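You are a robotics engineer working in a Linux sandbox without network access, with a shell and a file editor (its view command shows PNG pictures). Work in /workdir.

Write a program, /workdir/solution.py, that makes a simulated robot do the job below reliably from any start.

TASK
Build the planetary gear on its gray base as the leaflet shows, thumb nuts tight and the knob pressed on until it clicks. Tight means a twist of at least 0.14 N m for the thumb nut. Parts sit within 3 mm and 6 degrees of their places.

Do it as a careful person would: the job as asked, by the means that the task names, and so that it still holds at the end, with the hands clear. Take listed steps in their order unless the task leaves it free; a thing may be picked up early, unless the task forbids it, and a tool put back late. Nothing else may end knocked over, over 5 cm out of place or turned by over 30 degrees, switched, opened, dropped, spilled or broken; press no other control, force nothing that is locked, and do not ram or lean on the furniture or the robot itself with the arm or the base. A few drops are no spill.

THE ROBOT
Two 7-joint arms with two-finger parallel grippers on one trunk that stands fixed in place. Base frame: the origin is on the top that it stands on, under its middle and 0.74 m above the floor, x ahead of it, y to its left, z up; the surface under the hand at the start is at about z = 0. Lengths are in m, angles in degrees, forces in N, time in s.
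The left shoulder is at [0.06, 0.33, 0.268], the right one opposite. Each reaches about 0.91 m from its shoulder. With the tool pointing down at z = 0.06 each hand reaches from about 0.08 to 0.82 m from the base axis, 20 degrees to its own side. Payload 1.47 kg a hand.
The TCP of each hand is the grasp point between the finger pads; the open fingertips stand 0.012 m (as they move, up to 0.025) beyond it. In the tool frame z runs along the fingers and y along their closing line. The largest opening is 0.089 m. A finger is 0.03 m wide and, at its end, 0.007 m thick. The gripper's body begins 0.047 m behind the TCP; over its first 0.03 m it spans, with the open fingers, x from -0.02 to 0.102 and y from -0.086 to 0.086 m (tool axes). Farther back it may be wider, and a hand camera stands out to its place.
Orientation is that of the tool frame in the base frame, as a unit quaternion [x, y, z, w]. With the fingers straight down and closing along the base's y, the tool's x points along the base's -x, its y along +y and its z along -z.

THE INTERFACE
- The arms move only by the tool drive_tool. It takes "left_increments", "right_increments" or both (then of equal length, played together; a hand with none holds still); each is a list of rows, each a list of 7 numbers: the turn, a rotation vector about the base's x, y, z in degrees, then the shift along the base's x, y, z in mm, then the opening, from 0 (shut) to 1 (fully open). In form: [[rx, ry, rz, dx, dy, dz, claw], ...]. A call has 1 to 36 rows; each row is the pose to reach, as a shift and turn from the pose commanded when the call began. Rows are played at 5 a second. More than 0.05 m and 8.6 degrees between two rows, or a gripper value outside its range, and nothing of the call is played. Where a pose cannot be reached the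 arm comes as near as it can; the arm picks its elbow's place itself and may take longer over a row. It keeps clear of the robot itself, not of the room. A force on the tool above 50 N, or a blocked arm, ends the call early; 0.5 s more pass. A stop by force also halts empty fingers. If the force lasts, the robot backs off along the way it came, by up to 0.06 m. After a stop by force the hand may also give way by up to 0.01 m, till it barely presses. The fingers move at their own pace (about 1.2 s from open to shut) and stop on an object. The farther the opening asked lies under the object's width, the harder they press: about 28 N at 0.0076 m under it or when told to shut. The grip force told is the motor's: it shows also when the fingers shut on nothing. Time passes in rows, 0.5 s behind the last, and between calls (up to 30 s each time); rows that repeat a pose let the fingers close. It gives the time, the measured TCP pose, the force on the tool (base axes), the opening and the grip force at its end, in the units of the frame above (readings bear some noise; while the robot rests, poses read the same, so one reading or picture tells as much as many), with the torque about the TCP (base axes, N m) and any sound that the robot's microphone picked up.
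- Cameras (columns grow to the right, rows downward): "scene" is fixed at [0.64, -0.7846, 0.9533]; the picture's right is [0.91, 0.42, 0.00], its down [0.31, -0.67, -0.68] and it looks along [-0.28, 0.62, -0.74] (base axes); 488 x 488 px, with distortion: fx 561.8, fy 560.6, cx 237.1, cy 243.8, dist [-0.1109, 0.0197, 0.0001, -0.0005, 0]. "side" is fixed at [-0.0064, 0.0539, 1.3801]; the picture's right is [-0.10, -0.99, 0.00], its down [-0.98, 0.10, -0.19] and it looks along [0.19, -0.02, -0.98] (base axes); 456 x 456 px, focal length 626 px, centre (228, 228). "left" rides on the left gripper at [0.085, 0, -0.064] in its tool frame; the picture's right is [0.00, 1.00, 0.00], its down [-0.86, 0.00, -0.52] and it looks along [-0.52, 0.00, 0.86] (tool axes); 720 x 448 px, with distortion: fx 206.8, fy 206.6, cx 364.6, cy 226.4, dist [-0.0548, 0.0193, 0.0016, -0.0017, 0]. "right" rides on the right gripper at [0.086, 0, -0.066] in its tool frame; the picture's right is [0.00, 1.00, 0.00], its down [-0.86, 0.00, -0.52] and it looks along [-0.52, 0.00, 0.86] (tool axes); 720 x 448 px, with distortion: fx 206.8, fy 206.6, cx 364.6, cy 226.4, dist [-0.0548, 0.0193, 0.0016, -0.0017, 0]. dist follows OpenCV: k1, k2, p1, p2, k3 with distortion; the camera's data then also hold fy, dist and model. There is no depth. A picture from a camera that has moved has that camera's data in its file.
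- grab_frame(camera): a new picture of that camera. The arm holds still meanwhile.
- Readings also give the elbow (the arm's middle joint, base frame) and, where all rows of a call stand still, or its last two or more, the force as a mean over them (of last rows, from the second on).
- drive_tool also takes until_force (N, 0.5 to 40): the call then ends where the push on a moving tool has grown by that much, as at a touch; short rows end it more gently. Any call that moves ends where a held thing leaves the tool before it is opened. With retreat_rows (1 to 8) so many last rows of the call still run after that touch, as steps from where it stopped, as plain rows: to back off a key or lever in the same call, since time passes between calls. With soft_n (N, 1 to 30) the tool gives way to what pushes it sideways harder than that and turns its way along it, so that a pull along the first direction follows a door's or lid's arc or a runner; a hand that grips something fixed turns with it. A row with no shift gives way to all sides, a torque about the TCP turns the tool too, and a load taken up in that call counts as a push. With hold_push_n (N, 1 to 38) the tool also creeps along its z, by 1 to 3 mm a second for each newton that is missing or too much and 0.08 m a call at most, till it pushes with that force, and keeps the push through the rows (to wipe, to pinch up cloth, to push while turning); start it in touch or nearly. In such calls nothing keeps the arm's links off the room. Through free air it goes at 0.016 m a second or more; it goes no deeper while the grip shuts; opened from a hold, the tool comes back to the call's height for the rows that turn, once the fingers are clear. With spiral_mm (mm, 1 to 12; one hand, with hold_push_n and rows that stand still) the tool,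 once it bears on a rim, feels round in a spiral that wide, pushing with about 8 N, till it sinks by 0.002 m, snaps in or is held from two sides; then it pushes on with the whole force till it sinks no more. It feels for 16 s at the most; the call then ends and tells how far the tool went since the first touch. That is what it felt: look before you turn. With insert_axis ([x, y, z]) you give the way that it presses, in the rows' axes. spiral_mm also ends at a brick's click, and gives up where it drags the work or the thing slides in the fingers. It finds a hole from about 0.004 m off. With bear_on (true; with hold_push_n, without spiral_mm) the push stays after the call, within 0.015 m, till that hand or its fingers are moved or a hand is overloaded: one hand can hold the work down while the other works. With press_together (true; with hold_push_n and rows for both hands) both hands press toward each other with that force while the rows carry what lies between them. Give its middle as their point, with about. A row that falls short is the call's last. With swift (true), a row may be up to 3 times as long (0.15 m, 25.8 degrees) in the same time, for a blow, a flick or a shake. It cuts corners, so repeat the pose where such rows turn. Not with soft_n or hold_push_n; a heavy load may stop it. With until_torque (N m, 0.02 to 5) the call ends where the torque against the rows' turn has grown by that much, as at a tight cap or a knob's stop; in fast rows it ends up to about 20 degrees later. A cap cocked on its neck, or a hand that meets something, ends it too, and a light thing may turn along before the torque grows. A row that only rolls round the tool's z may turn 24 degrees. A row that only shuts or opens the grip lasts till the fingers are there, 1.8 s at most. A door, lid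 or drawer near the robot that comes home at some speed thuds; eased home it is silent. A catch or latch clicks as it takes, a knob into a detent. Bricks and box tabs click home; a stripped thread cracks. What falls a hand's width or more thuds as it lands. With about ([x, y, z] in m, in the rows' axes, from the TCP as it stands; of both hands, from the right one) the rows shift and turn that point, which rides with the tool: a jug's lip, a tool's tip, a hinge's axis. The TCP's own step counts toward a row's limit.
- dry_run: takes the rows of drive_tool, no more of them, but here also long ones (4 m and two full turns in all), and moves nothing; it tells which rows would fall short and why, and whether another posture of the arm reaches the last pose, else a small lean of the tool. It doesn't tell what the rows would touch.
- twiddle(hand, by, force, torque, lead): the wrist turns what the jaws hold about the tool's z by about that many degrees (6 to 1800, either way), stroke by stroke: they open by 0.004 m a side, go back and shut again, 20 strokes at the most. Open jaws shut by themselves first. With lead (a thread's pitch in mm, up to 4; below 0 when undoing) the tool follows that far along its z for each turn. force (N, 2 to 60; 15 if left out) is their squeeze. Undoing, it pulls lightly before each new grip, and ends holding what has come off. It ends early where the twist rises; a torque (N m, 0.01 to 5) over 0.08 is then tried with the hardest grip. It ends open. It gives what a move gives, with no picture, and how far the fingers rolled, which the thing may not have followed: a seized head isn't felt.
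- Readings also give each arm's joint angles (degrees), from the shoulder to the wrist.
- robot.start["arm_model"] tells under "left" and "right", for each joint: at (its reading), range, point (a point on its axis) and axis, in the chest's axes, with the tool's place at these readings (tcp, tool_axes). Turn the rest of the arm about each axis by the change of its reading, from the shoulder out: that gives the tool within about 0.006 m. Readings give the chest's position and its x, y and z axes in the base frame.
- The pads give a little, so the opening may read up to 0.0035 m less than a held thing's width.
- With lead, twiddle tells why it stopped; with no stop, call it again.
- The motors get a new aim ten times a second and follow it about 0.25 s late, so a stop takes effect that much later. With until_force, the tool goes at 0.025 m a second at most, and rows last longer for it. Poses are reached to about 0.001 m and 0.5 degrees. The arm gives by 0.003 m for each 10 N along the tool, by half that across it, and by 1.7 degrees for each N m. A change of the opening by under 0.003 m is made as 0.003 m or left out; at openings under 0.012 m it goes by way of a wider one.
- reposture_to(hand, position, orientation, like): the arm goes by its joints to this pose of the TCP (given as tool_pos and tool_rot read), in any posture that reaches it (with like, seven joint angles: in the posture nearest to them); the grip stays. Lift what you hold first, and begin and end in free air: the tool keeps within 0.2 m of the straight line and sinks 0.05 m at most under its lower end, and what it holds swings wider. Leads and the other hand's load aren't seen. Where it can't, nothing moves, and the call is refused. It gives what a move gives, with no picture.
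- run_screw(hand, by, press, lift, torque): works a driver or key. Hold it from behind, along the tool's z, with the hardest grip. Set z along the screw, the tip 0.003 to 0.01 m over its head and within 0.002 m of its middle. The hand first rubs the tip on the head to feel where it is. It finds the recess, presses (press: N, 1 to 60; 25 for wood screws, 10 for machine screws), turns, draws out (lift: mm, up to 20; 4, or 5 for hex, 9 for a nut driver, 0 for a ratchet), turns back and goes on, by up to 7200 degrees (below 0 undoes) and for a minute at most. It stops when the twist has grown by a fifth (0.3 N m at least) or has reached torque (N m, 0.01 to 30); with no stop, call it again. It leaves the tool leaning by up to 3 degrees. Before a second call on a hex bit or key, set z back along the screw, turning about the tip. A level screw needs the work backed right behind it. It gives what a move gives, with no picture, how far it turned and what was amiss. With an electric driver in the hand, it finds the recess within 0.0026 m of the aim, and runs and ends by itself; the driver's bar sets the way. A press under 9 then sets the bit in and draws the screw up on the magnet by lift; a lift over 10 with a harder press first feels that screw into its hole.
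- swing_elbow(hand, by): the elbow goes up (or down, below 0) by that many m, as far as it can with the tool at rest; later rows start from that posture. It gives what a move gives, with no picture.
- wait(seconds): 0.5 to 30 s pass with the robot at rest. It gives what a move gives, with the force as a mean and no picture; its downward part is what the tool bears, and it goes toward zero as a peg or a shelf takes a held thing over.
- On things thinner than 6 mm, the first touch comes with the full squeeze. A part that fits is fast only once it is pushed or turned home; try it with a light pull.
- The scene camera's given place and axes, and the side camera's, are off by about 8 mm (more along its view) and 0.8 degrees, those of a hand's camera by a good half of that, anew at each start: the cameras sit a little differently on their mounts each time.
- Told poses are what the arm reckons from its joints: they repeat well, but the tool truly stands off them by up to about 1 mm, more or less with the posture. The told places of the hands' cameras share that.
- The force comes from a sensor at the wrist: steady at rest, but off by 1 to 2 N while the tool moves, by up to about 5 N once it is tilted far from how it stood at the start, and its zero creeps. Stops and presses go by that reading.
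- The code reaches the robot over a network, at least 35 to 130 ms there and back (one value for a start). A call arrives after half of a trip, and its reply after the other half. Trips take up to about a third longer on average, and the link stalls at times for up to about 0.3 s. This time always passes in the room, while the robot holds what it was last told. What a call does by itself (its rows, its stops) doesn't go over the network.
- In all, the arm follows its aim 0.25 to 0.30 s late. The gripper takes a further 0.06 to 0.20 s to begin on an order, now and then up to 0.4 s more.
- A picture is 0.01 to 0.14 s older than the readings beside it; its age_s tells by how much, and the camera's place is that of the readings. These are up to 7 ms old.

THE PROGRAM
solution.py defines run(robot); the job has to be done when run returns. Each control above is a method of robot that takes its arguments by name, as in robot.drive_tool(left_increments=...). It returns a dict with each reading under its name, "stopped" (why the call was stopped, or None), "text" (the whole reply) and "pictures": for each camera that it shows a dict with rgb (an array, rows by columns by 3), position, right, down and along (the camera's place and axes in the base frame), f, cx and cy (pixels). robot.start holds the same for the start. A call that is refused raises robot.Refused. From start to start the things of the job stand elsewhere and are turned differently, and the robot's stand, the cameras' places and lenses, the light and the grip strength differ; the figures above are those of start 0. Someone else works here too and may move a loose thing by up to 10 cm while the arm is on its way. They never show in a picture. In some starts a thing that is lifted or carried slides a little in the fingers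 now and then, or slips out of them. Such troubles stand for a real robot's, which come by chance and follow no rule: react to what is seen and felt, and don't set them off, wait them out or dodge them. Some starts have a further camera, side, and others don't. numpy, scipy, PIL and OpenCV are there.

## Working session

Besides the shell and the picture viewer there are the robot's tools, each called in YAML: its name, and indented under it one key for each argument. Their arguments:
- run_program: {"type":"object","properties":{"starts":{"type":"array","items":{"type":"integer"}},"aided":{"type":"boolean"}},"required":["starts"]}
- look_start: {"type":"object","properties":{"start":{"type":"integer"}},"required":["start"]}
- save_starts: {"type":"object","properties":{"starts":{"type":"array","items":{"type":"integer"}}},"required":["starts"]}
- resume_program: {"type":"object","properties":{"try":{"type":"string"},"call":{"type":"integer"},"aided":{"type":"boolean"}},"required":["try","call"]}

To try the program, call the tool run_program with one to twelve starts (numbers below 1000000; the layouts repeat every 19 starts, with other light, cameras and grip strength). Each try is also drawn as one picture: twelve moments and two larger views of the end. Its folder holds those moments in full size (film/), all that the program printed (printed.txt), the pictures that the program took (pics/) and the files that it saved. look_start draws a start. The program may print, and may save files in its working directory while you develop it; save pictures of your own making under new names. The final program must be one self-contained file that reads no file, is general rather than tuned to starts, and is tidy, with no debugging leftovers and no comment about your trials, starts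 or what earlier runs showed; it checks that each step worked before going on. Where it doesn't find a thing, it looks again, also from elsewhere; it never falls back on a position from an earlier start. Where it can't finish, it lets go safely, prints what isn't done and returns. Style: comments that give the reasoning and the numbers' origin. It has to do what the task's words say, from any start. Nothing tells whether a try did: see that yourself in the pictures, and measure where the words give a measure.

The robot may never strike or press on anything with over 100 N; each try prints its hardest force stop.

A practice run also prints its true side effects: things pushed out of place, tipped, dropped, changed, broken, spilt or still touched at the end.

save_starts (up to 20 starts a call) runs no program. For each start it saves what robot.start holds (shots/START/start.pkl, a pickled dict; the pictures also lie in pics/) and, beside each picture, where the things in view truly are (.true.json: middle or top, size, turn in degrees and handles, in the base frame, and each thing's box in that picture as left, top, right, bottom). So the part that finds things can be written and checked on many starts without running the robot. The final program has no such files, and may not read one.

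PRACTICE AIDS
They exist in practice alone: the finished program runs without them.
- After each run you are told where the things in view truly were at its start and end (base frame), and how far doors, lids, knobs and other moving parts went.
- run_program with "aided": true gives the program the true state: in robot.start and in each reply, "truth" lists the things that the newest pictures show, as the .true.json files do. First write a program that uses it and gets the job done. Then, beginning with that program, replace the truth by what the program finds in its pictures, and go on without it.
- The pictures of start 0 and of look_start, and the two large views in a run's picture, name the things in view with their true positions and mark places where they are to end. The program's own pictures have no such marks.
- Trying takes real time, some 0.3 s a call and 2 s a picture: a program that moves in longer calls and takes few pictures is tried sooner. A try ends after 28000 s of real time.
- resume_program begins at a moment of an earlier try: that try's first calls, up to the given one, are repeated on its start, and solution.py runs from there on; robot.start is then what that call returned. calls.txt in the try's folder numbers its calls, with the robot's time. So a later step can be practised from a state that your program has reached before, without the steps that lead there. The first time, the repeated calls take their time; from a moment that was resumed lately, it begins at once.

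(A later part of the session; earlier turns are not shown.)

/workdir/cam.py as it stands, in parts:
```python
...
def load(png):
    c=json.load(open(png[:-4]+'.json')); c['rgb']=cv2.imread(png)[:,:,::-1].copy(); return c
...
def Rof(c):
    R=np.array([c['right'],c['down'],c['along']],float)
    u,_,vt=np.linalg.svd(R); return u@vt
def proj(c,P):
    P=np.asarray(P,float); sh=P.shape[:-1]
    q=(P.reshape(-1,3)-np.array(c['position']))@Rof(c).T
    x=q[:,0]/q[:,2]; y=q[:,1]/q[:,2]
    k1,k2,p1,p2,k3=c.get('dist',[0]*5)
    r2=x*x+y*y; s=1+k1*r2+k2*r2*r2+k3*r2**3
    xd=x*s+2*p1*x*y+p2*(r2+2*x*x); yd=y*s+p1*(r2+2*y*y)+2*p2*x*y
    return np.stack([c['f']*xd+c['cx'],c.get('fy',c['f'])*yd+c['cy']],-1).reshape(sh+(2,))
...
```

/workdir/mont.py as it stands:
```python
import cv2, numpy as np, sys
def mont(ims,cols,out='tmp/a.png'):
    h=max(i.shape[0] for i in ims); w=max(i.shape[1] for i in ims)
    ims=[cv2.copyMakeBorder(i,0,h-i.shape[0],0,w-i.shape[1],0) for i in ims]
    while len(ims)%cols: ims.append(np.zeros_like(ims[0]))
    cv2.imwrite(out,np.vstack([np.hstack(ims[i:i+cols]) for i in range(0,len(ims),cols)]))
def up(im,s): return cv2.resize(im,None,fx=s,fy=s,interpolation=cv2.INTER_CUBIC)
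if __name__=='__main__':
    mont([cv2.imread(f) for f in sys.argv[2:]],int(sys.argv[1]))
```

View /workdir/tmp/a.png

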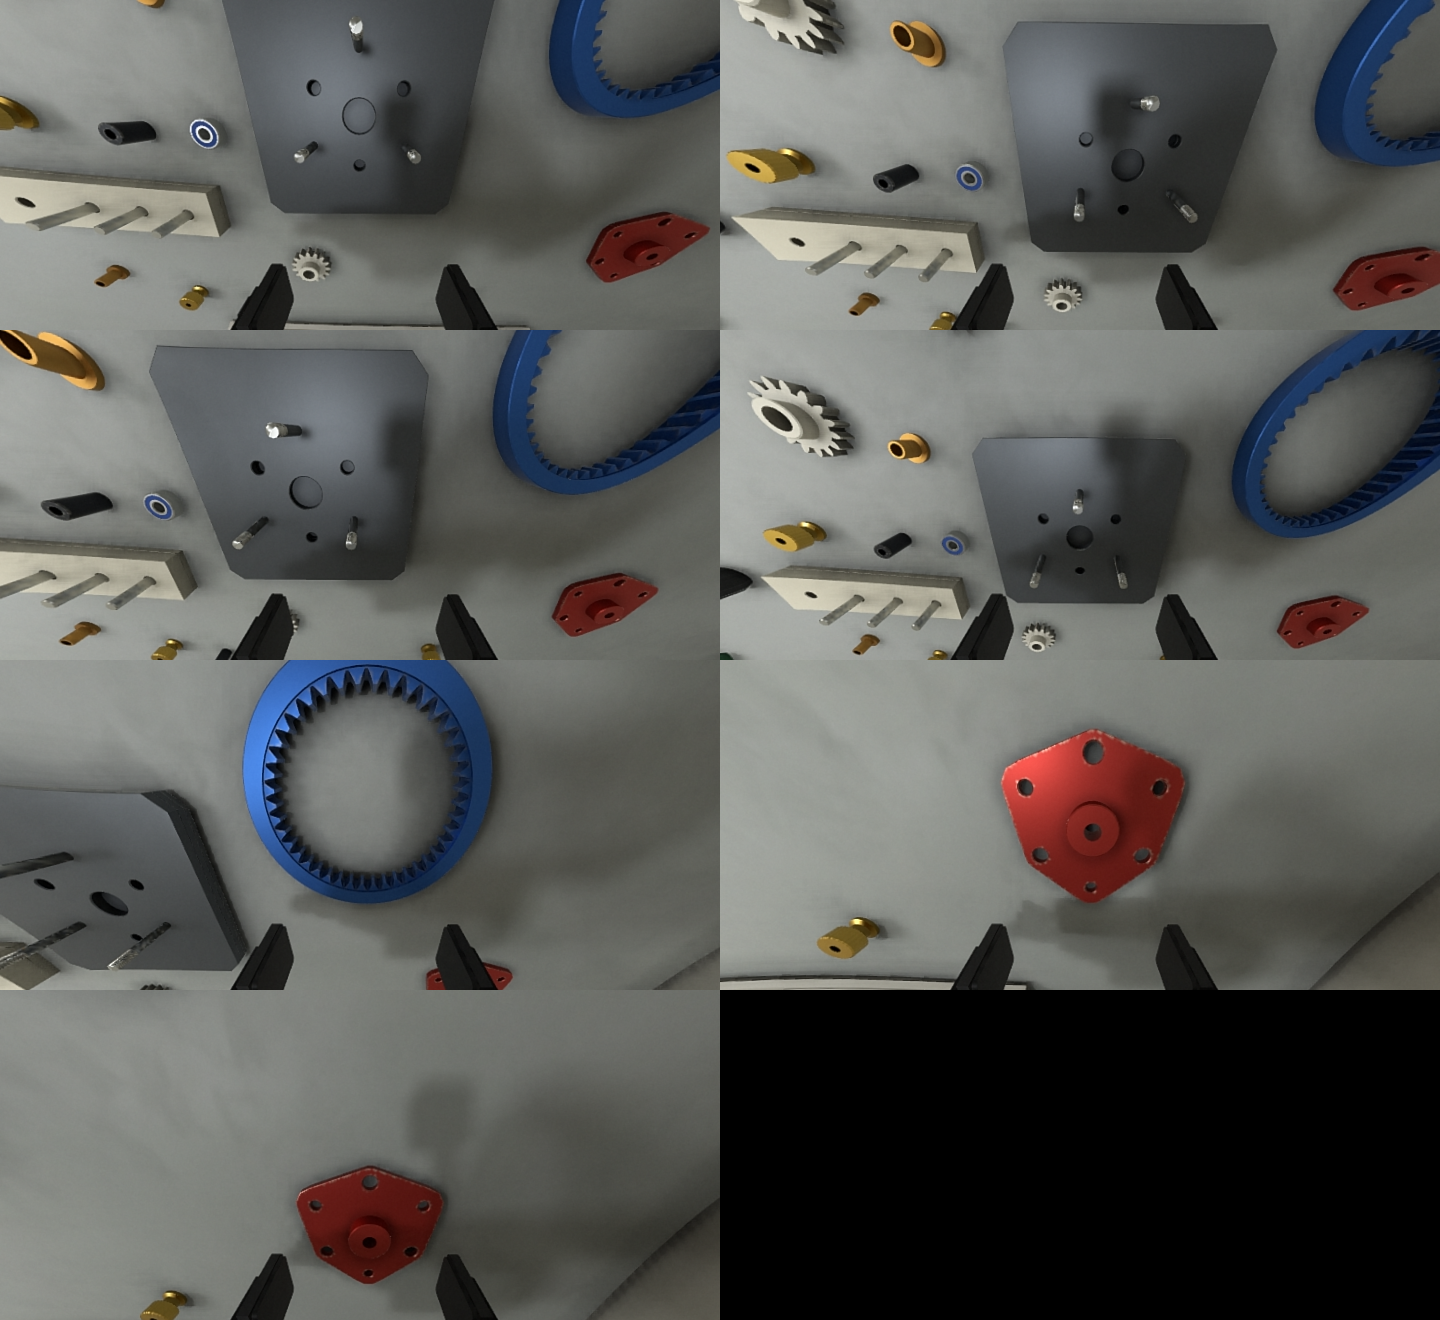

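View /workdir/tmp/b.png

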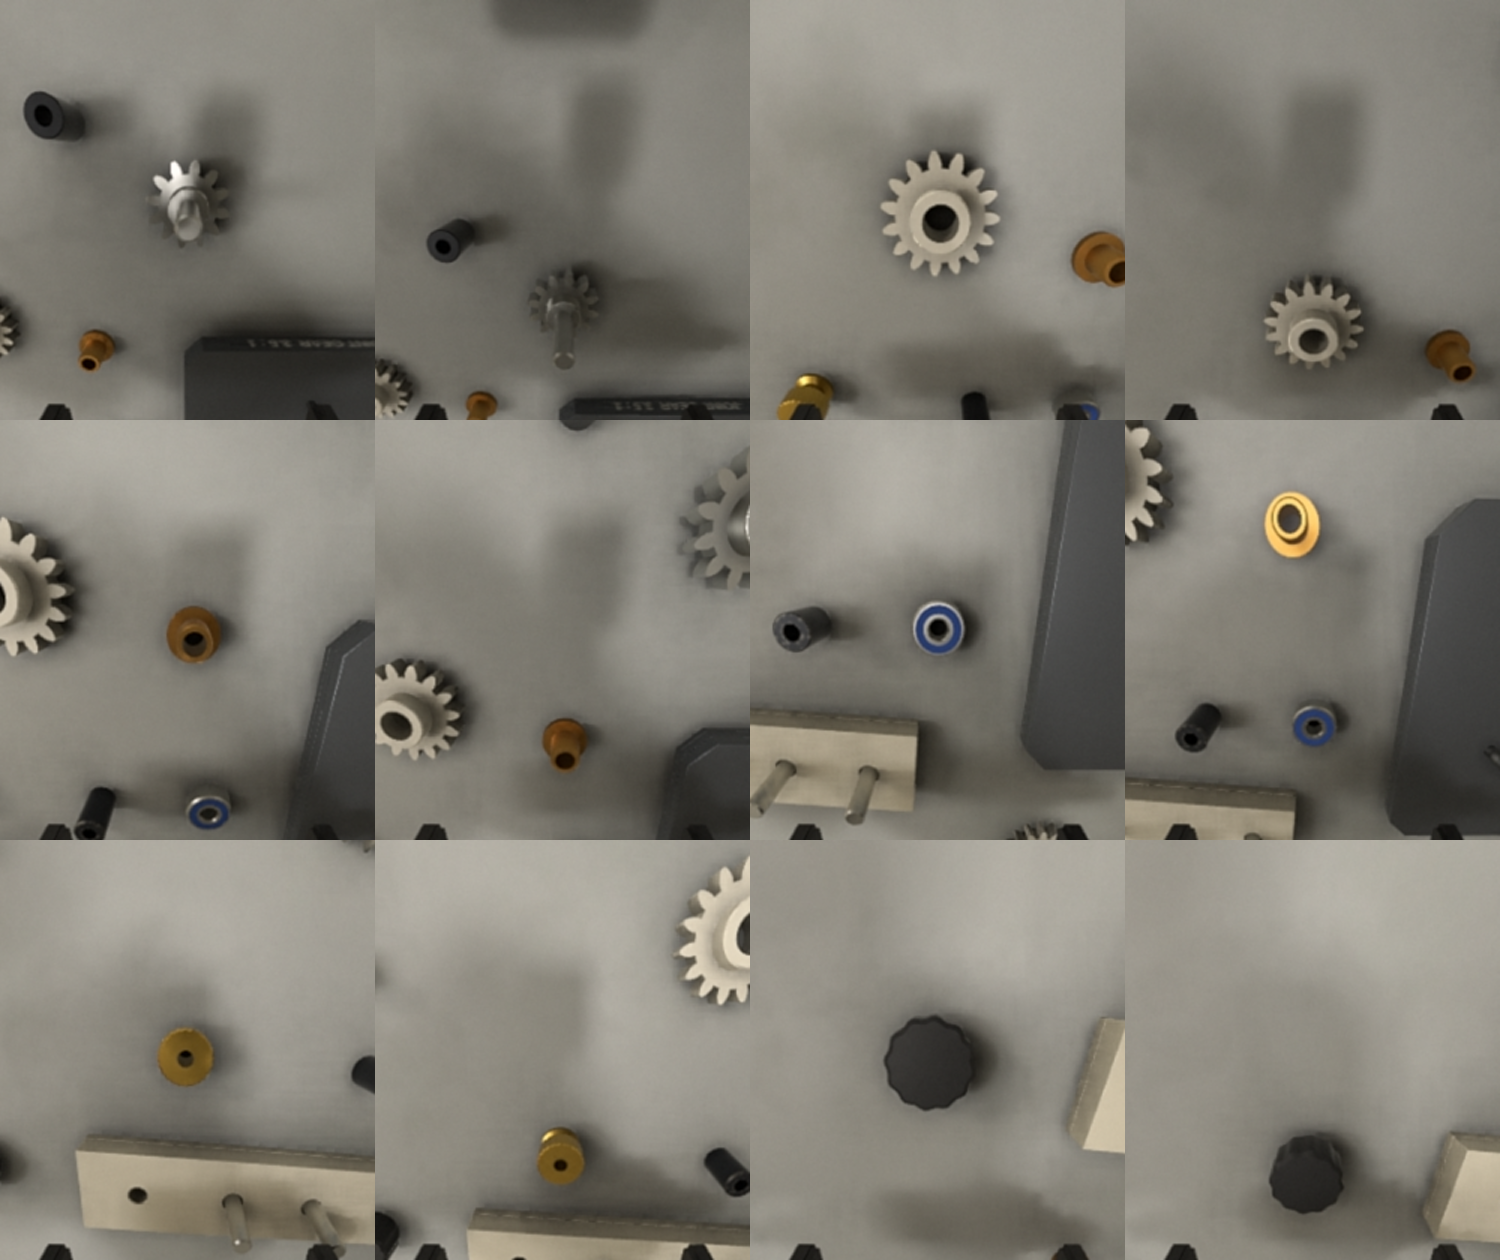

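```bash
cd /workdir; cat > lib0.py <<'EOF'
import numpy as np, math
from scipy.spatial.transform import Rotation as Rot
DOWN=Rot.from_quat([0,1,0,0])
def Rz(a): return Rot.from_euler('z',a,degrees=True)
def Ry(a): return Rot.from_euler('y',a,degrees=True)
def Rx(a): return Rot.from_euler('x',a,degrees=True)
LOG=open('log.txt','w')
def log(*a): print(*a,file=LOG,flush=True)
class Arm:
    def __init__(s,robot,side):
        s.r=robot; s.side=side; s.last=robot.start; s.claw=1.0
        s.p,s.R=s.pose()
    def pose(s):
        return np.array(s.last[s.side+'_tool_pos']),Rot.from_quat(s.last[s.side+'_tool_rot'])
    def sync(s): s.p,s.R=s.pose()
    def move(s,p=None,R=None,claw=None,hold=1,step=0.04,tag='',**kw):
        p0,R0=s.p,s.R
        if R is None: R=R0
        if p is None: p=p0
        if claw is not None: s.claw=claw
        d=np.array(p)-p0; rv=(R*R0.inv()).as_rotvec(degrees=True)
        n=max(1,math.ceil(np.linalg.norm(d)/step),math.ceil(np.linalg.norm(rv)/8))
        rows=[[*(rv*k/n),*(d*1000*k/n),s.claw] for k in list(range(1,n+1))+[n]*hold]
        s.last=s.r.drive_tool(**{s.side+'_increments':[[float(x) for x in r] for r in rows]},**kw)
        s.p,s.R=np.array(p,float),R
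        s.rep(tag)
        if s.last['stopped'] or kw: s.sync()
        return s.last
    def snap(s):
        return s.r.grab_frame(camera=s.side)['pictures'][s.side]
    def rep(s,tag=''):
        r=s.last; d=s.side; p,R=s.pose()
        log(d[0],tag,r['t'],r[d+'_tool_pos'],'e',np.round((p-s.p)*1000,1),np.round((R*s.R.inv()).as_rotvec(degrees=True),1),'F',r[d+'_ft_force'],r[d+'_ft_torque'],'g',r[d+'_finger_gap'],r[d+'_finger_force'],'j7',r[d+'_joint angles'][6],r['stopped'] or '',[ (k,v) for k,v in r.items() if not (k.startswith(('left','right','chest')) or k in('t','text','pictures','truth','stopped'))] or '')
EOF
cp lib0.py solution.py; cat >> solution.py <<'EOF'
def run(robot):
    L=Arm(robot,'left'); R=Arm(robot,'right')
    r=R.move([0.35,-0.35,0.3],DOWN)
    L.move([0.33,0.084,0.10],DOWN)
    L.move([0.33,0.267,0.1]); L.move([0.32,0.267,0.06])
    L.move([0.50,0.373,0.06]); L.move([0.50,0.373,0.04])
    L.move([0.45,0.373,0.04])
    L.move([0.45,0.373,0.15]); L.move([0.4,0.45,0.25])
    R.move([0.244,0.007,0.12])
    R.move([0.37,-0.1,0.2])
    for d in ([0,0,0],[0.0003,0,0],[0.0003,0,0],[0.0003,0,0],[0,0.0003,0],[0,0.0003,0],[0,-0.001,0],[0,0,-0.02],[0,0,0]):
        R.move(R.p+d,tag='small')
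    R.move(R=Rz(-135)*DOWN); R.move(R=Rz(-270)*DOWN)
    L.move([0.45,0.25,0.2],Rx(-90)*DOWN,claw=0)
    L.move([0.45,0.08,0.2])
    R.move([0.365,0.02,0.19])
    for c in (1,0.7,0.5,0.3,0.15,0.0):
        R.move(claw=c,hold=4); L.snap(); R.snap()
    R.move([0.365,-0.03,0.17]); L.snap()
    R.move(R=Rz(-180)*DOWN); L.snap()
EOF
```

```text
(no output)
```

run_program:
  starts: [0]

```text
start 0: the program ran to its end; ended at 64 s after 47 calls; force stops 0; side effects: none; picture: runs/004_start0/film.png
truly, at the start (base frame, m): ball bearing middle [0.327, -0.037, 0.006], turned -159.0 degrees; planet pin middle [0.391, -0.07, 0.029], turned -95.0 degrees; flanged bushing middle [0.247, -0.046, 0.01], turned -73.0 degrees; planet gear middle [0.144, -0.233, 0.01], turned -151.0 degrees; tall spacer middle [0.325, -0.09, 0.013], turned -128.0 degrees; planet pin middle [0.387, -0.11, 0.029], turned -95.0 degrees; flanged bushing middle [0.241, -0.26, 0.01], turned -6.0 degrees; planet gear middle [0.46, 0.027, 0.01], turned -9.0 degrees; tall spacer middle [0.524, -0.059, 0.013], turned 57.0 degrees; planet pin middle [0.384, -0.15, 0.029], turned -95.0 degrees; flanged bushing middle [0.477, -0.206, 0.01], turned 61.0 degrees; planet gear middle [0.232, -0.109, 0.01], turned -101.0 degrees; tall spacer middle [0.138, -0.043, 0.013], turned 138.0 degrees; sun gear middle [0.169, 0.007, 0.032], turned 80.0 degrees; ring gear middle [0.247, 0.267, 0.009], turned -85.0 degrees; carrier plate middle [0.434, 0.373, 0.009], turned -30.0 degrees
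truly, at the end (base frame, m): ball bearing middle [0.327, -0.037, 0.006], turned -159.0 degrees; planet pin middle [0.391, -0.07, 0.029], turned -95.0 degrees; flanged bushing middle [0.247, -0.046, 0.01], turned -73.0 degrees; planet gear middle [0.144, -0.233, 0.01], turned -151.0 degrees; tall spacer middle [0.325, -0.09, 0.013], turned -128.0 degrees; planet pin middle [0.387, -0.11, 0.029], turned -95.0 degrees; flanged bushing middle [0.241, -0.26, 0.01], turned -6.0 degrees; planet gear middle [0.46, 0.027, 0.01], turned -9.0 degrees; tall spacer middle [0.524, -0.059, 0.013], turned 57.0 degrees; planet pin middle [0.384, -0.15, 0.029], turned -95.0 degrees; flanged bushing middle [0.477, -0.206, 0.01], turned 61.0 degrees; planet gear middle [0.232, -0.109, 0.01], turned -101.0 degrees; tall spacer middle [0.138, -0.043, 0.013], turned 138.0 degrees; sun gear middle [0.169, 0.007, 0.032], turned 80.0 degrees; ring gear middle [0.297, 0.308, 0.009], turned -84.0 degrees; carrier plate middle [0.434, 0.373, 0.009], turned -30.0 degrees
```

```bash
cd /workdir; D=$(ls -d runs/* | tail -1); cat $D/log.txt | cut -c1-300; ls $D/pics/*.png | xargs -n1 basename | tr '\n' ' '
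```

```text
r  2.0 [0.3496, -0.3505, 0.3002] e [-0.4 -0.5  0.2] [ 0.   0.1 -0.2] F [0.1, 0.4, 0.1] [-0.06, 0.0, 0.01] g 0.0889 0.1 j7 -159.2  
l  4.1 [0.3301, 0.0836, 0.1002] e [ 0.1 -0.4  0.2] [ 0.1 -0.1 -0.2] F [0.2, 0.0, 0.2] [-0.01, 0.03, 0.01] g 0.0889 0.0 j7 -137.0  
l  5.9 [0.3298, 0.267, 0.0998] e [-0.2  0.  -0.2] [ 0.  -0.1 -0.1] F [0.0, -0.4, 0.0] [0.05, 0.0, 0.01] g 0.0889 0.1 j7 -157.4  
l  7.2 [0.3196, 0.2666, 0.0599] e [-0.4 -0.4 -0.1] [ 0.1 -0.1 -0.2] F [0.3, -0.1, 0.1] [0.01, 0.04, 0.0] g 0.0889 0.1 j7 -157.0  
l  9.7 [0.5001, 0.3724, 0.0604] e [ 0.1 -0.6  0.4] [ 0.  -0.1 -0.1] F [0.3, -0.5, 0.2] [0.07, 0.04, 0.01] g 0.0889 0.1 j7 -164.7  
l  10.7 [0.5005, 0.3728, 0.0398] e [ 0.5 -0.2 -0.2] [ 0.  -0.1  0. ] F [-0.1, -0.4, 0.1] [0.05, -0.01, 0.0] g 0.0889 0.0 j7 -161.3  
l  12.8 [0.4502, 0.3723, 0.0405] e [ 0.2 -0.7  0.5] [ 0.  -0.1  0. ] F [0.0, -0.3, -0.4] [0.03, -0.01, 0.01] g 0.0889 0.0 j7 -162.4  
l  14.2 [0.4509, 0.3727, 0.151] e [ 0.9 -0.3  1. ] [ 0.  -0.1  0.1] F [-0.1, 0.0, -0.4] [0.01, -0.02, 0.01] g 0.0889 0.1 j7 -161.2  
l  16.2 [0.4351, 0.3939, 0.1802] e [ 35.1 -56.1 -69.8] [ 0.5 -0.3 -0.5] F [0.2, -0.3, -0.4] [0.03, 0.04, 0.0] g 0.0889 0.0 j7 -164.6 stopped in row 3 (left hand): the arm was blocked; the commanded pose is now the measured one [('the left forearm leant on something, up to 42 N', ''), ('hardest press
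r  19.2 [0.2435, 0.0069, 0.1201] e [-0.5 -0.1  0.1] [-0.2  0.1 -0.1] F [-0.2, 0.0, 0.0] [-0.01, -0.04, 0.01] g 0.0889 0.1 j7 -118.0  [('hardest press of base, trunk or arm so far', '40 N'), ('stops so far', 1)]
r  21.1 [0.3701, -0.1007, 0.2003] e [ 0.1 -0.7  0.3] [ 0.   0.1 -0.2] F [-0.3, -0.1, 0.1] [0.01, -0.05, 0.0] g 0.0889 0.1 j7 -139.5  [('hardest press of base, trunk or arm so far', '40 N'), ('stops so far', 1)]
r small 22.1 [0.3697, -0.1003, 0.2001] e [-0.3 -0.3  0.1] [-0.1  0.1 -0.1] F [-0.3, -0.2, 0.0] [0.02, -0.05, 0.01] g 0.0889 0.1 j7 -139.4  [('hardest press of base, trunk or arm so far', '40 N'), ('stops so far', 1)]
r small 23.2 [0.3697, -0.1003, 0.2001] e [-0.6 -0.3  0.1] [-0.1  0.1 -0.1] F [-0.3, -0.1, 0.0] [0.0, -0.05, 0.0] g 0.0889 0.1 j7 -139.4  [('hardest press of base, trunk or arm so far', '40 N'), ('stops so far', 1)]
r small 24.2 [0.3708, -0.0999, 0.2] e [0.2 0.1 0. ] [-0.1  0.1 -0.1] F [-0.2, 0.0, -0.1] [-0.02, -0.02, 0.0] g 0.0889 0.2 j7 -139.4  [('hardest press of base, trunk or arm so far', '40 N'), ('stops so far', 1)]
r small 25.3 [0.3707, -0.0999, 0.2001] e [-0.2  0.1  0.1] [-0.1  0.1 -0.1] F [-0.3, -0.1, 0.0] [0.0, -0.04, 0.0] g 0.0889 0.1 j7 -139.4  [('hardest press of base, trunk or arm so far', '40 N'), ('stops so far', 1)]
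r small 26.3 [0.3707, -0.0999, 0.2001] e [-0.2 -0.2  0.1] [-0.1  0.1 -0.1] F [-0.2, -0.1, 0.0] [0.0, -0.03, 0.01] g 0.0889 0.1 j7 -139.4  [('hardest press of base, trunk or arm so far', '40 N'), ('stops so far', 1)]
r small 27.4 [0.3707, -0.0999, 0.2001] e [-0.2 -0.5  0.1] [-0.1  0.1 -0.1] F [-0.3, 0.1, -0.1] [-0.02, -0.04, 0.0] g 0.0889 0.0 j7 -139.4  [('hardest press of base, trunk or arm so far', '40 N'), ('stops so far', 1)]
r small 28.4 [0.3707, -0.0999, 0.2001] e [-0.2  0.5  0.1] [-0.1  0.1 -0.1] F [-0.2, 0.1, -0.1] [-0.02, -0.03, 0.0] g 0.0889 0.1 j7 -139.4  [('hardest press of base, trunk or arm so far', '40 N'), ('stops so far', 1)]
r small 29.5 [0.3712, -0.1009, 0.1804] e [ 0.3 -0.5  0.4] [-0.1  0.1 -0.2] F [0.2, 0.0, 0.1] [-0.02, 0.01, 0.0] g 0.0889 0.1 j7 -139.8  [('hardest press of base, trunk or arm so far', '40 N'), ('stops so far', 1)]
r small 30.6 [0.3711, -0.1008, 0.1806] e [ 0.2 -0.4  0.6] [-0.1  0.1 -0.1] F [0.0, 0.0, 0.0] [-0.01, -0.01, 0.0] g 0.0889 0.1 j7 -139.8  [('hardest press of base, trunk or arm so far', '40 N'), ('stops so far', 1)]
r  34.8 [0.3711, -0.1001, 0.1796] e [ 0.2  0.3 -0.4] [ 0.1  0.1 -0.2] F [-0.1, 0.4, 0.3] [-0.08, -0.05, 0.01] g 0.0889 0.1 j7 -8.3  [('hardest press of base, trunk or arm so far', '40 N'), ('stops so far', 1)]
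r  39.0 [0.3711, -0.1003, 0.1805] e [0.2 0.1 0.5] [-0.1 -0.1 -0.4] F [0.0, 0.1, -0.3] [-0.02, -0.02, 0.01] g 0.0889 0.1 j7 124.6  [('hardest press of base, trunk or arm so far', '40 N'), ('stops so far', 1)]
l  40.9 [0.4344, 0.3862, 0.1799] e [-15.6 136.2 -20.1] [85.6 -0.4 -0.2] F [0.3, -0.5, -0.1] [0.06, 0.04, 0.01] g 0.0 22.2 j7 -168.2 stopped in row 3 (left hand): the arm was blocked (forearm on something outside); the commanded pose is now the measured one [('the left forearm leant on something, up 
l  44.1 [0.4494, 0.0812, 0.1997] e [-0.6  1.2 -0.3] [-0.1  0.  -0. ] F [0.3, -0.1, 0.0] [0.02, 0.04, 0.01] g 0.0 22.7 j7 -150.4  [('hardest press of base, trunk or arm so far', '83 N'), ('stops so far', 2)]
r  45.8 [0.3645, 0.0207, 0.1906] e [-0.5  0.7  0.6] [-0.1 -0.1 -0.3] F [0.0, -0.6, 0.0] [0.04, -0.03, 0.0] g 0.0889 0.1 j7 139.9  [('hardest press of base, trunk or arm so far', '83 N'), ('stops so far', 2)]
r  47.4 [0.3646, 0.0204, 0.1907] e [-0.4  0.4  0.7] [-0.1 -0.1 -0.3] F [-0.1, -0.1, 0.1] [0.0, -0.03, 0.0] g 0.0889 0.0 j7 139.9  [('hardest press of base, trunk or arm so far', '83 N'), ('stops so far', 2)]
r  49.8 [0.3646, 0.0204, 0.1907] e [-0.4  0.4  0.7] [-0.1 -0.1 -0.3] F [0.1, -0.3, 0.1] [0.04, -0.01, 0.0] g 0.0619 0.1 j7 139.9  [('hardest press of base, trunk or arm so far', '83 N'), ('stops so far', 2)]
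r  52.1 [0.3646, 0.0204, 0.1906] e [-0.4  0.4  0.6] [-0.1 -0.1 -0.3] F [0.0, 0.0, 0.2] [-0.01, -0.02, 0.0] g 0.0448 0.1 j7 139.9  [('hardest press of base, trunk or arm so far', '83 N'), ('stops so far', 2)]
r  54.4 [0.3645, 0.0203, 0.1906] e [-0.5  0.3  0.6] [-0.1 -0.1 -0.3] F [0.1, 0.0, 0.1] [-0.01, 0.0, 0.0] g 0.027 0.0 j7 139.9  [('hardest press of base, trunk or arm so far', '83 N'), ('stops so far', 2)]
r  56.7 [0.3645, 0.0203, 0.1905] e [-0.5  0.3  0.5] [-0.1 -0.1 -0.3] F [0.2, -0.1, 0.0] [0.0, 0.01, 0.0] g 0.0129 0.0 j7 139.9  [('hardest press of base, trunk or arm so far', '83 N'), ('stops so far', 2)]
r  58.8 [0.3645, 0.0203, 0.1905] e [-0.5  0.3  0.5] [-0.1 -0.1 -0.3] F [0.0, -0.1, 0.1] [0.01, -0.02, 0.0] g 0.0 22.3 j7 139.9  [('hardest press of base, trunk or arm so far', '83 N'), ('stops so far', 2)]
r  60.4 [0.3648, -0.0296, 0.1705] e [-0.2  0.4  0.5] [ 0.  -0.2 -0.3] F [0.1, -0.3, -0.4] [0.03, 0.01, 0.01] g 0.0 22.6 j7 133.9  [('hardest press of base, trunk or arm so far', '83 N'), ('stops so far', 2)]
r  63.8 [0.365, -0.0295, 0.1708] e [0.  0.5 0.8] [ 0.1  0.1 -0.5] F [0.1, -0.2, 0.0] [0.02, 0.01, 0.0] g 0.0 22.9 j7 43.9  [('hardest press of base, trunk or arm so far', '83 N'), ('stops so far', 2)]
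000_left.png 000_right.png 000_scene.png 000_side.png 034_left.png 035_right.png 038_left.png 039_right.png 041_left.png 042_right.png 044_left.png 045_right.png 048_left.png 049_right.png 051_left.png 052_right.png 054_left.png 057_left.png 
```

```bash
cd /workdir; D=runs/004_start0; ls $D/film; python3 -c "
from mont import *
import glob
f=sorted(glob.glob('$D/film/*.png'))
mont([cv2.imread(f[i]) for i in (2,3,4,5,6,7)],3)
mont([cv2.imread(f'$D/pics/{i:03d}_left.png')[0:300,140:590] for i in (34,41,48,51,54,57)],3,'tmp/b.png')
"
```

```text
00_0s.png
01_6s.png
02_13s.png
03_19s.png
04_25s.png
05_31s.png
06_39s.png
07_44s.png
08_50s.png
09_57s.png
10_64s.png
11_64s.png
```

View /workdir/tmp/a.png

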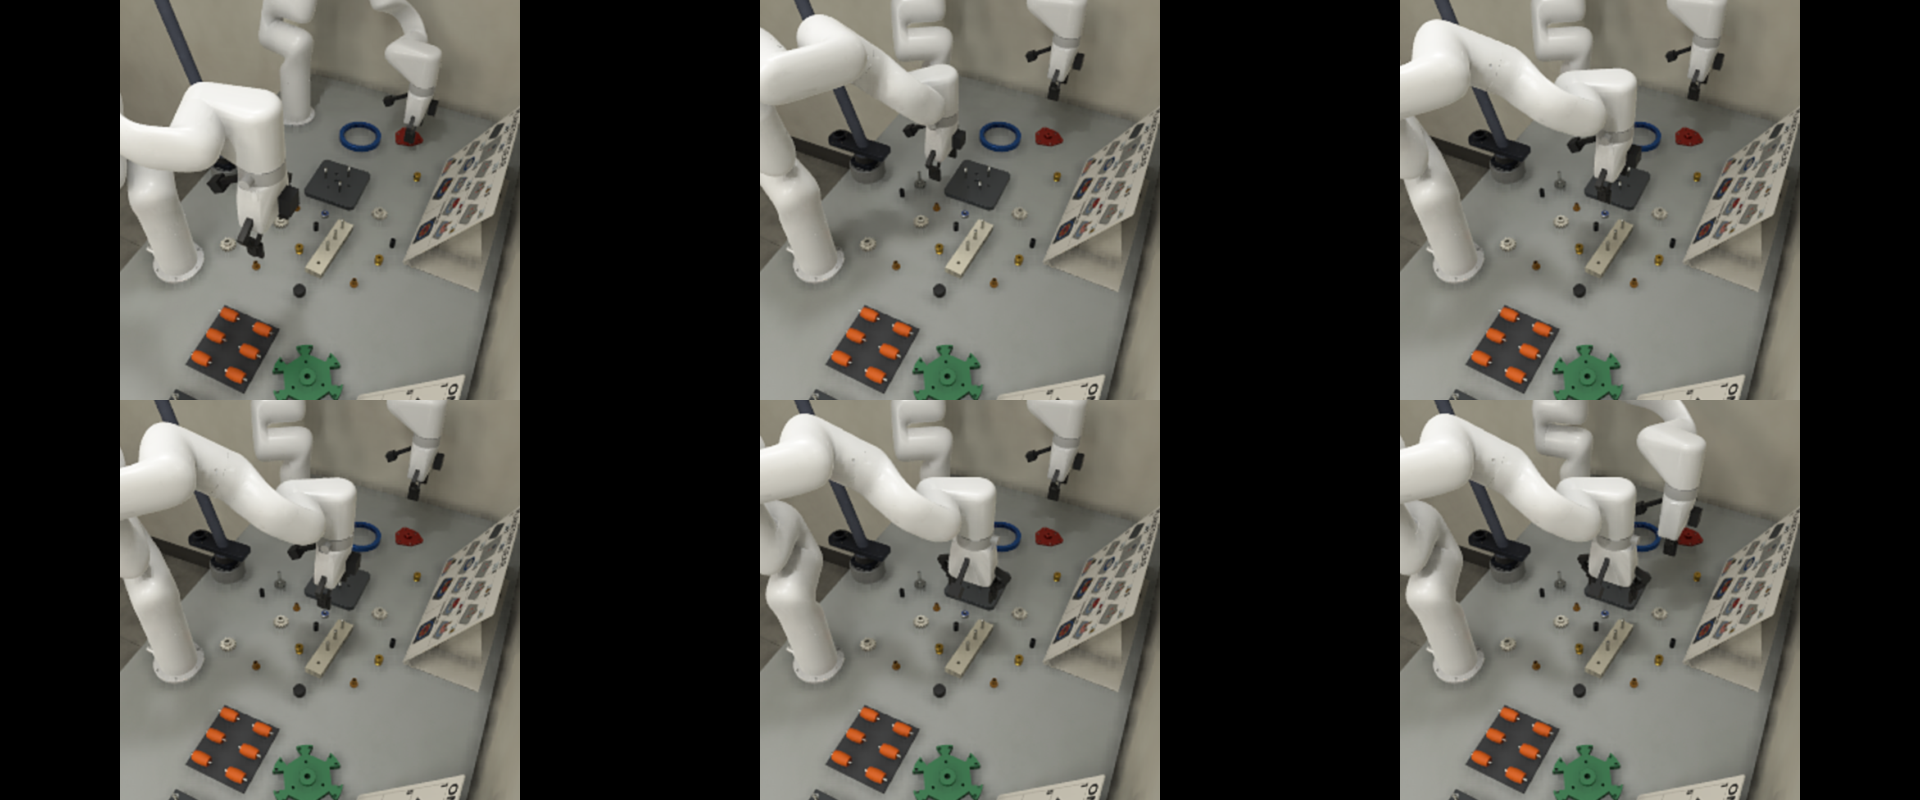

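View /workdir/tmp/b.png

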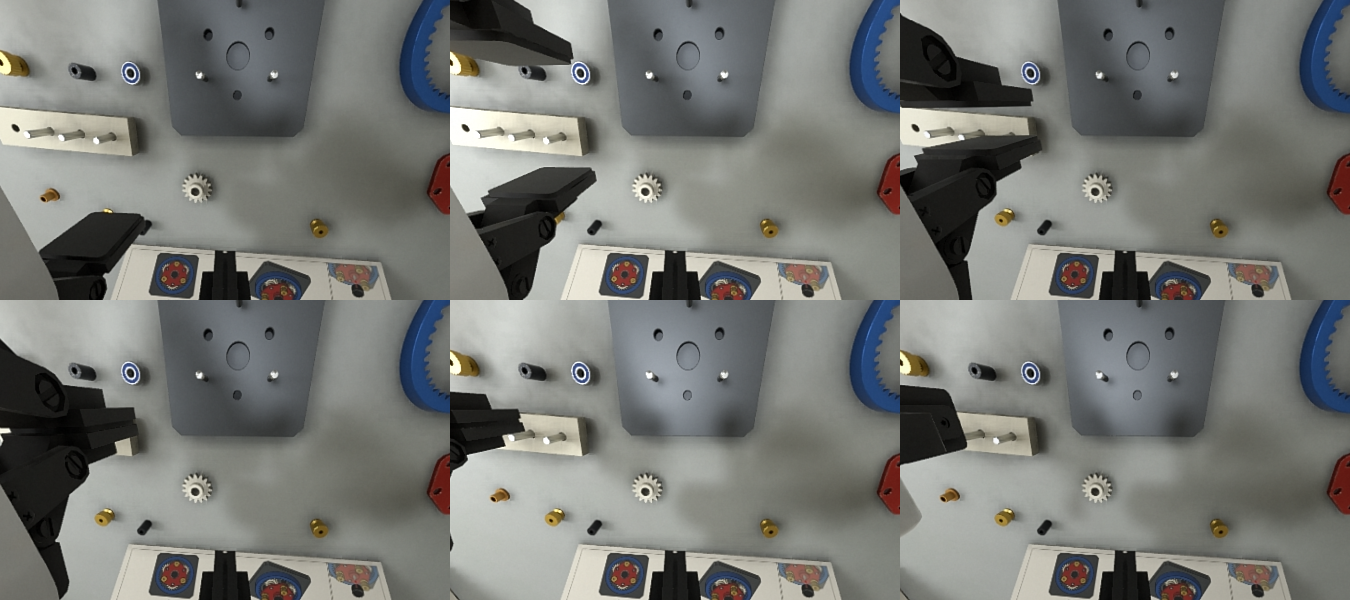

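```bash
cd /workdir; cat > topview.py <<'EOF'
from cam import *
from mont import *
def top(c,x0=-0.15,x1=0.9,y0=-0.6,y1=1.0,res=0.004,z=0):
    xs=np.arange(x1,x0,-res); ys=np.arange(y1,y0,-res)
    X,Y=np.meshgrid(xs,ys,indexing='ij'); P=np.stack([X,Y,np.full_like(X,z)],-1)
    uv=proj(c,P).astype(np.float32)
    q=(P-np.array(c['position']))@Rof(c).T
    bad=(q[...,2]<0.01)|(np.hypot(q[...,0],q[...,1])>2.3*q[...,2])
    uv[bad]=-10
    return cv2.remap(c['rgb'][:,:,::-1],uv[...,0],uv[...,1],cv2.INTER_LINEAR)
if __name__=='__main__':
    ims=[]
    for s in range(19):
        im=top(load(f'shots/{s}/pics/000_left.png')).copy()
        for y in np.arange(-0.6,1.0,0.2): 
            u=int((1.0-y)/0.004); cv2.line(im,(u,0),(u,8),(0,255,255),1); cv2.putText(im,f'{y:.1f}',(u-10,20),0,0.35,(0,255,255))
        for x in (0,0.2,0.4,0.6,0.8):
            v=int((0.9-x)/0.004); cv2.line(im,(0,v),(8,v),(0,255,255),1)
        cv2.putText(im,str(s),(5,250),0,0.6,(0,0,255),2)
        ims.append(im)
    mont(ims,4)
EOF
python3 topview.py
```

```text
(no output)
```

View /workdir/tmp/a.png

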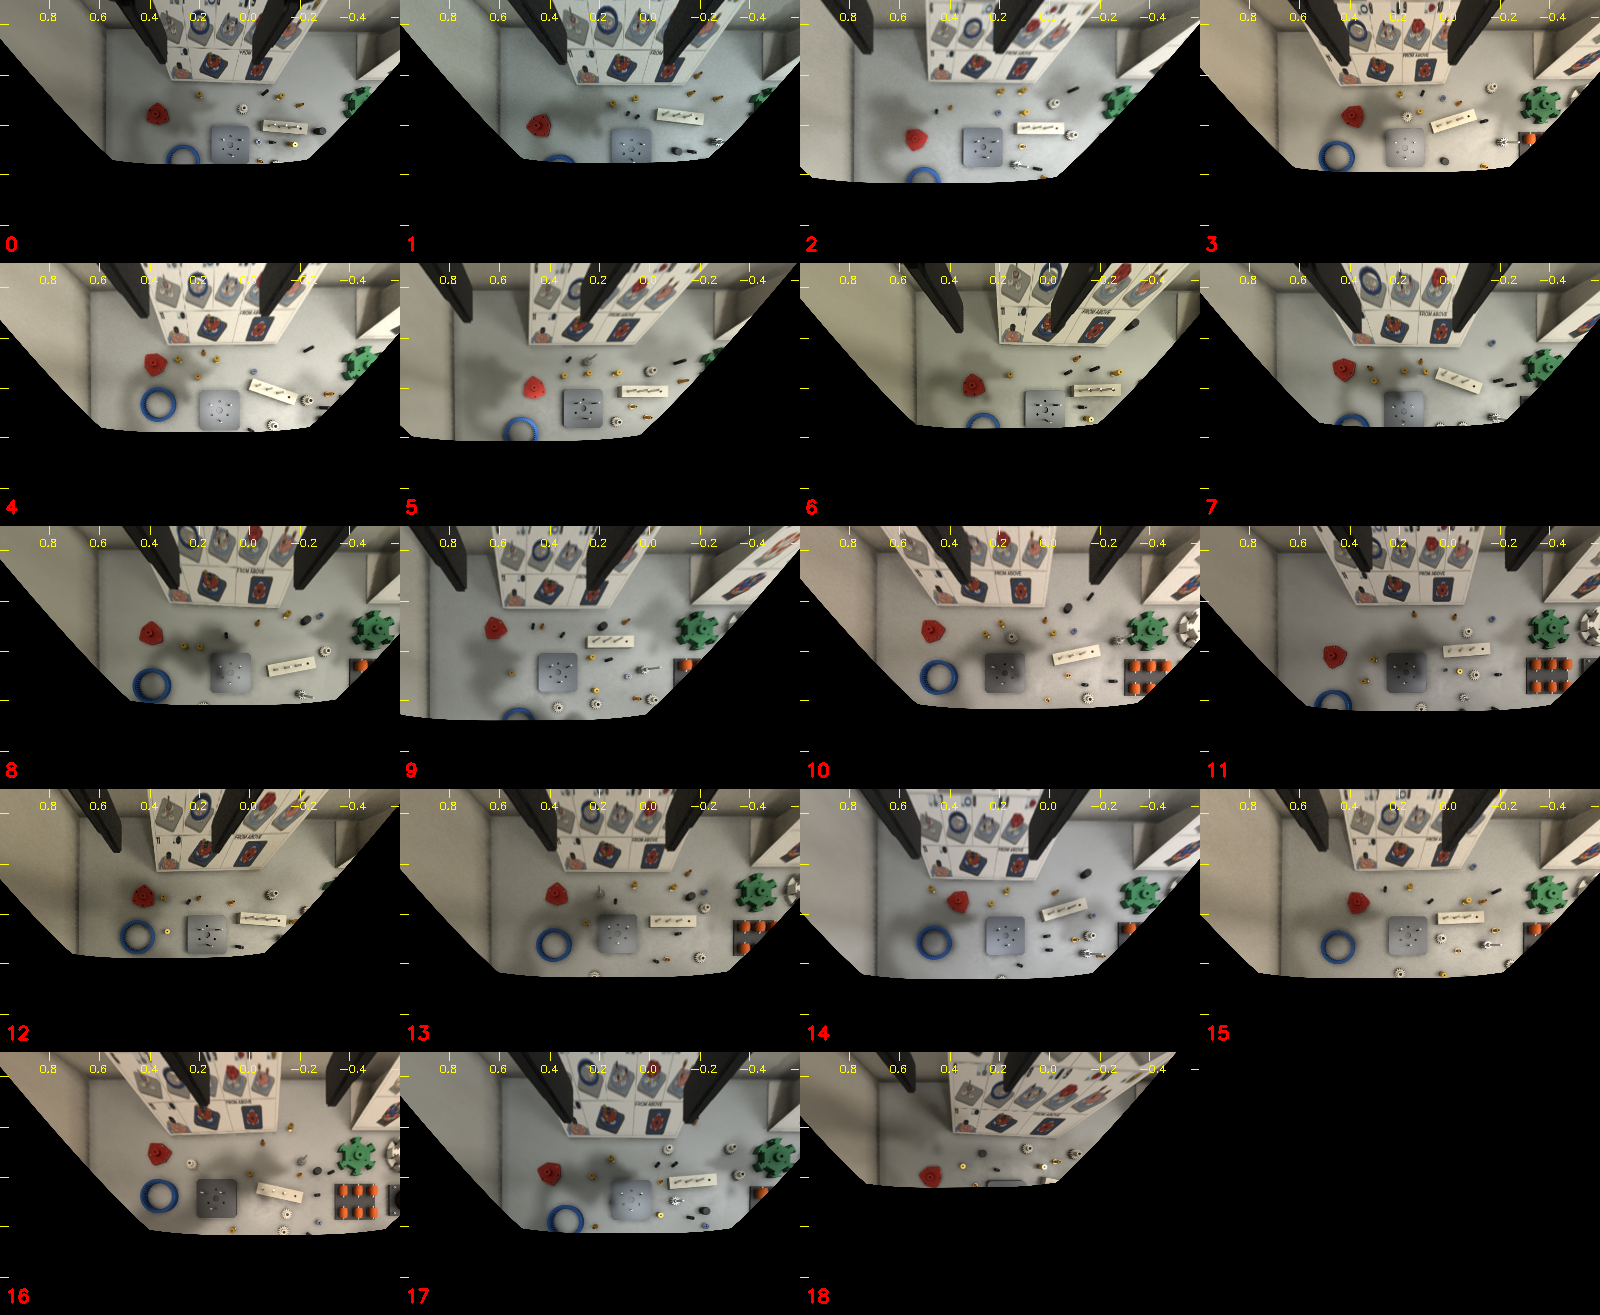

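```bash
cd /workdir; python3 - <<'EOF'
s=open('lib0.py').read()
s=s.replace("'j7',r[d+'_joint angles'][6],","'j',r[d+'_joint angles'],r[d+'_elbow'],")
s=s.replace("k.startswith(('left','right','chest'))","k.startswith(('left','right','chest','hardest','stops so'))")
open('lib0.py','w').write(s)
EOF
cp lib0.py solution.py; cat >> solution.py <<'EOF'
def run(robot):
    L=Arm(robot,'left'); R=Arm(robot,'right')
    L.move([0.43,0.16,0.2],DOWN)
    R.move([0.35,-0.35,0.2],DOWN)
    R.move([0.35,-0.1,0.2]); R.move([0.35,-0.35,0.2]); R.move([0.35,-0.35,0.1]); R.move([0.35,-0.35,0.1],hold=20)
    R.last=robot.swing_elbow(hand='right',by=0.2); R.rep('swing')
    R.move([0.35,-0.35,0.1],hold=20)
    R.move([0.35,-0.1,0.2]); R.move([0.35,-0.35,0.2]); R.move([0.35,-0.35,0.1]); R.move([0.35,-0.35,0.2])
    R.last=robot.reposture_to(hand='right',position=[0.35,-0.35,0.2],orientation=[0,1,0,0],like=[-20,-20,20,100,0,90,-160]); R.rep('repost')
    R.move([0.35,-0.35,0.2],hold=20)
    R.move([0.35,-0.1,0.2]); R.move([0.35,-0.35,0.2]); R.move([0.35,-0.35,0.1]); R.move([0.35,-0.35,0.2])
    R.move([0.45,-0.25,0.2],Rx(90)*DOWN,claw=0)
    L.move([0.365,0.1,0.19],Rz(135)*DOWN); L.move(R=Rz(270)*DOWN)
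    R.move([0.45,-0.08,0.2])
    L.move([0.365,-0.02,0.19])
    for c in (1,0.5,0.25,0.1):
        L.move(claw=c,hold=4); R.snap()
    L.move([0.365,0.03,0.15]); R.snap()
    L.move(R=Rz(180)*DOWN); R.snap()
    L.move([0.365,0.0,0.19]); R.snap()
    L.move([0.365,0.1,0.15],Rz(270)*DOWN); R.snap()
    L.move([0.365,0.1,0.15],Rz(180)*DOWN); R.snap()
EOF
```

```text
(no output)
```

run_program:
  starts: [0]
  aided: true

```text
start 0: the program ran to its end; ended at 78 s after 41 calls; force stops 0; side effects: none; picture: runs/005_start0/film.png
truly, at the start (base frame, m): ball bearing middle [0.327, -0.037, 0.006], turned -159.0 degrees; planet pin middle [0.391, -0.07, 0.029], turned -95.0 degrees; flanged bushing middle [0.247, -0.046, 0.01], turned -73.0 degrees; planet gear middle [0.144, -0.233, 0.01], turned -151.0 degrees; tall spacer middle [0.325, -0.09, 0.013], turned -128.0 degrees; planet pin middle [0.387, -0.11, 0.029], turned -95.0 degrees; flanged bushing middle [0.241, -0.26, 0.01], turned -6.0 degrees; planet gear middle [0.46, 0.027, 0.01], turned -9.0 degrees; tall spacer middle [0.524, -0.059, 0.013], turned 57.0 degrees; planet pin middle [0.384, -0.15, 0.029], turned -95.0 degrees; flanged bushing middle [0.477, -0.206, 0.01], turned 61.0 degrees; planet gear middle [0.232, -0.109, 0.01], turned -101.0 degrees; tall spacer middle [0.138, -0.043, 0.013], turned 138.0 degrees; sun gear middle [0.169, 0.007, 0.032], turned 80.0 degrees; ring gear middle [0.247, 0.267, 0.009], turned -85.0 degrees; carrier plate middle [0.434, 0.373, 0.009], turned -30.0 degrees
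truly, at the end (base frame, m): ball bearing middle [0.327, -0.037, 0.006], turned -159.0 degrees; planet pin middle [0.391, -0.07, 0.029], turned -95.0 degrees; flanged bushing middle [0.247, -0.046, 0.01], turned -73.0 degrees; planet gear middle [0.144, -0.233, 0.01], turned -151.0 degrees; tall spacer middle [0.325, -0.09, 0.013], turned -128.0 degrees; planet pin middle [0.387, -0.11, 0.029], turned -95.0 degrees; flanged bushing middle [0.241, -0.26, 0.01], turned -6.0 degrees; planet gear middle [0.46, 0.027, 0.01], turned -9.0 degrees; tall spacer middle [0.524, -0.059, 0.013], turned 57.0 degrees; planet pin middle [0.384, -0.15, 0.029], turned -95.0 degrees; flanged bushing middle [0.477, -0.206, 0.01], turned 61.0 degrees; planet gear middle [0.232, -0.109, 0.01], turned -101.0 degrees; tall spacer middle [0.138, -0.043, 0.013], turned 138.0 degrees; sun gear middle [0.169, 0.007, 0.032], turned 80.0 degrees; ring gear middle [0.247, 0.267, 0.009], turned -85.0 degrees; carrier plate middle [0.434, 0.373, 0.009], turned -30.0 degrees
```

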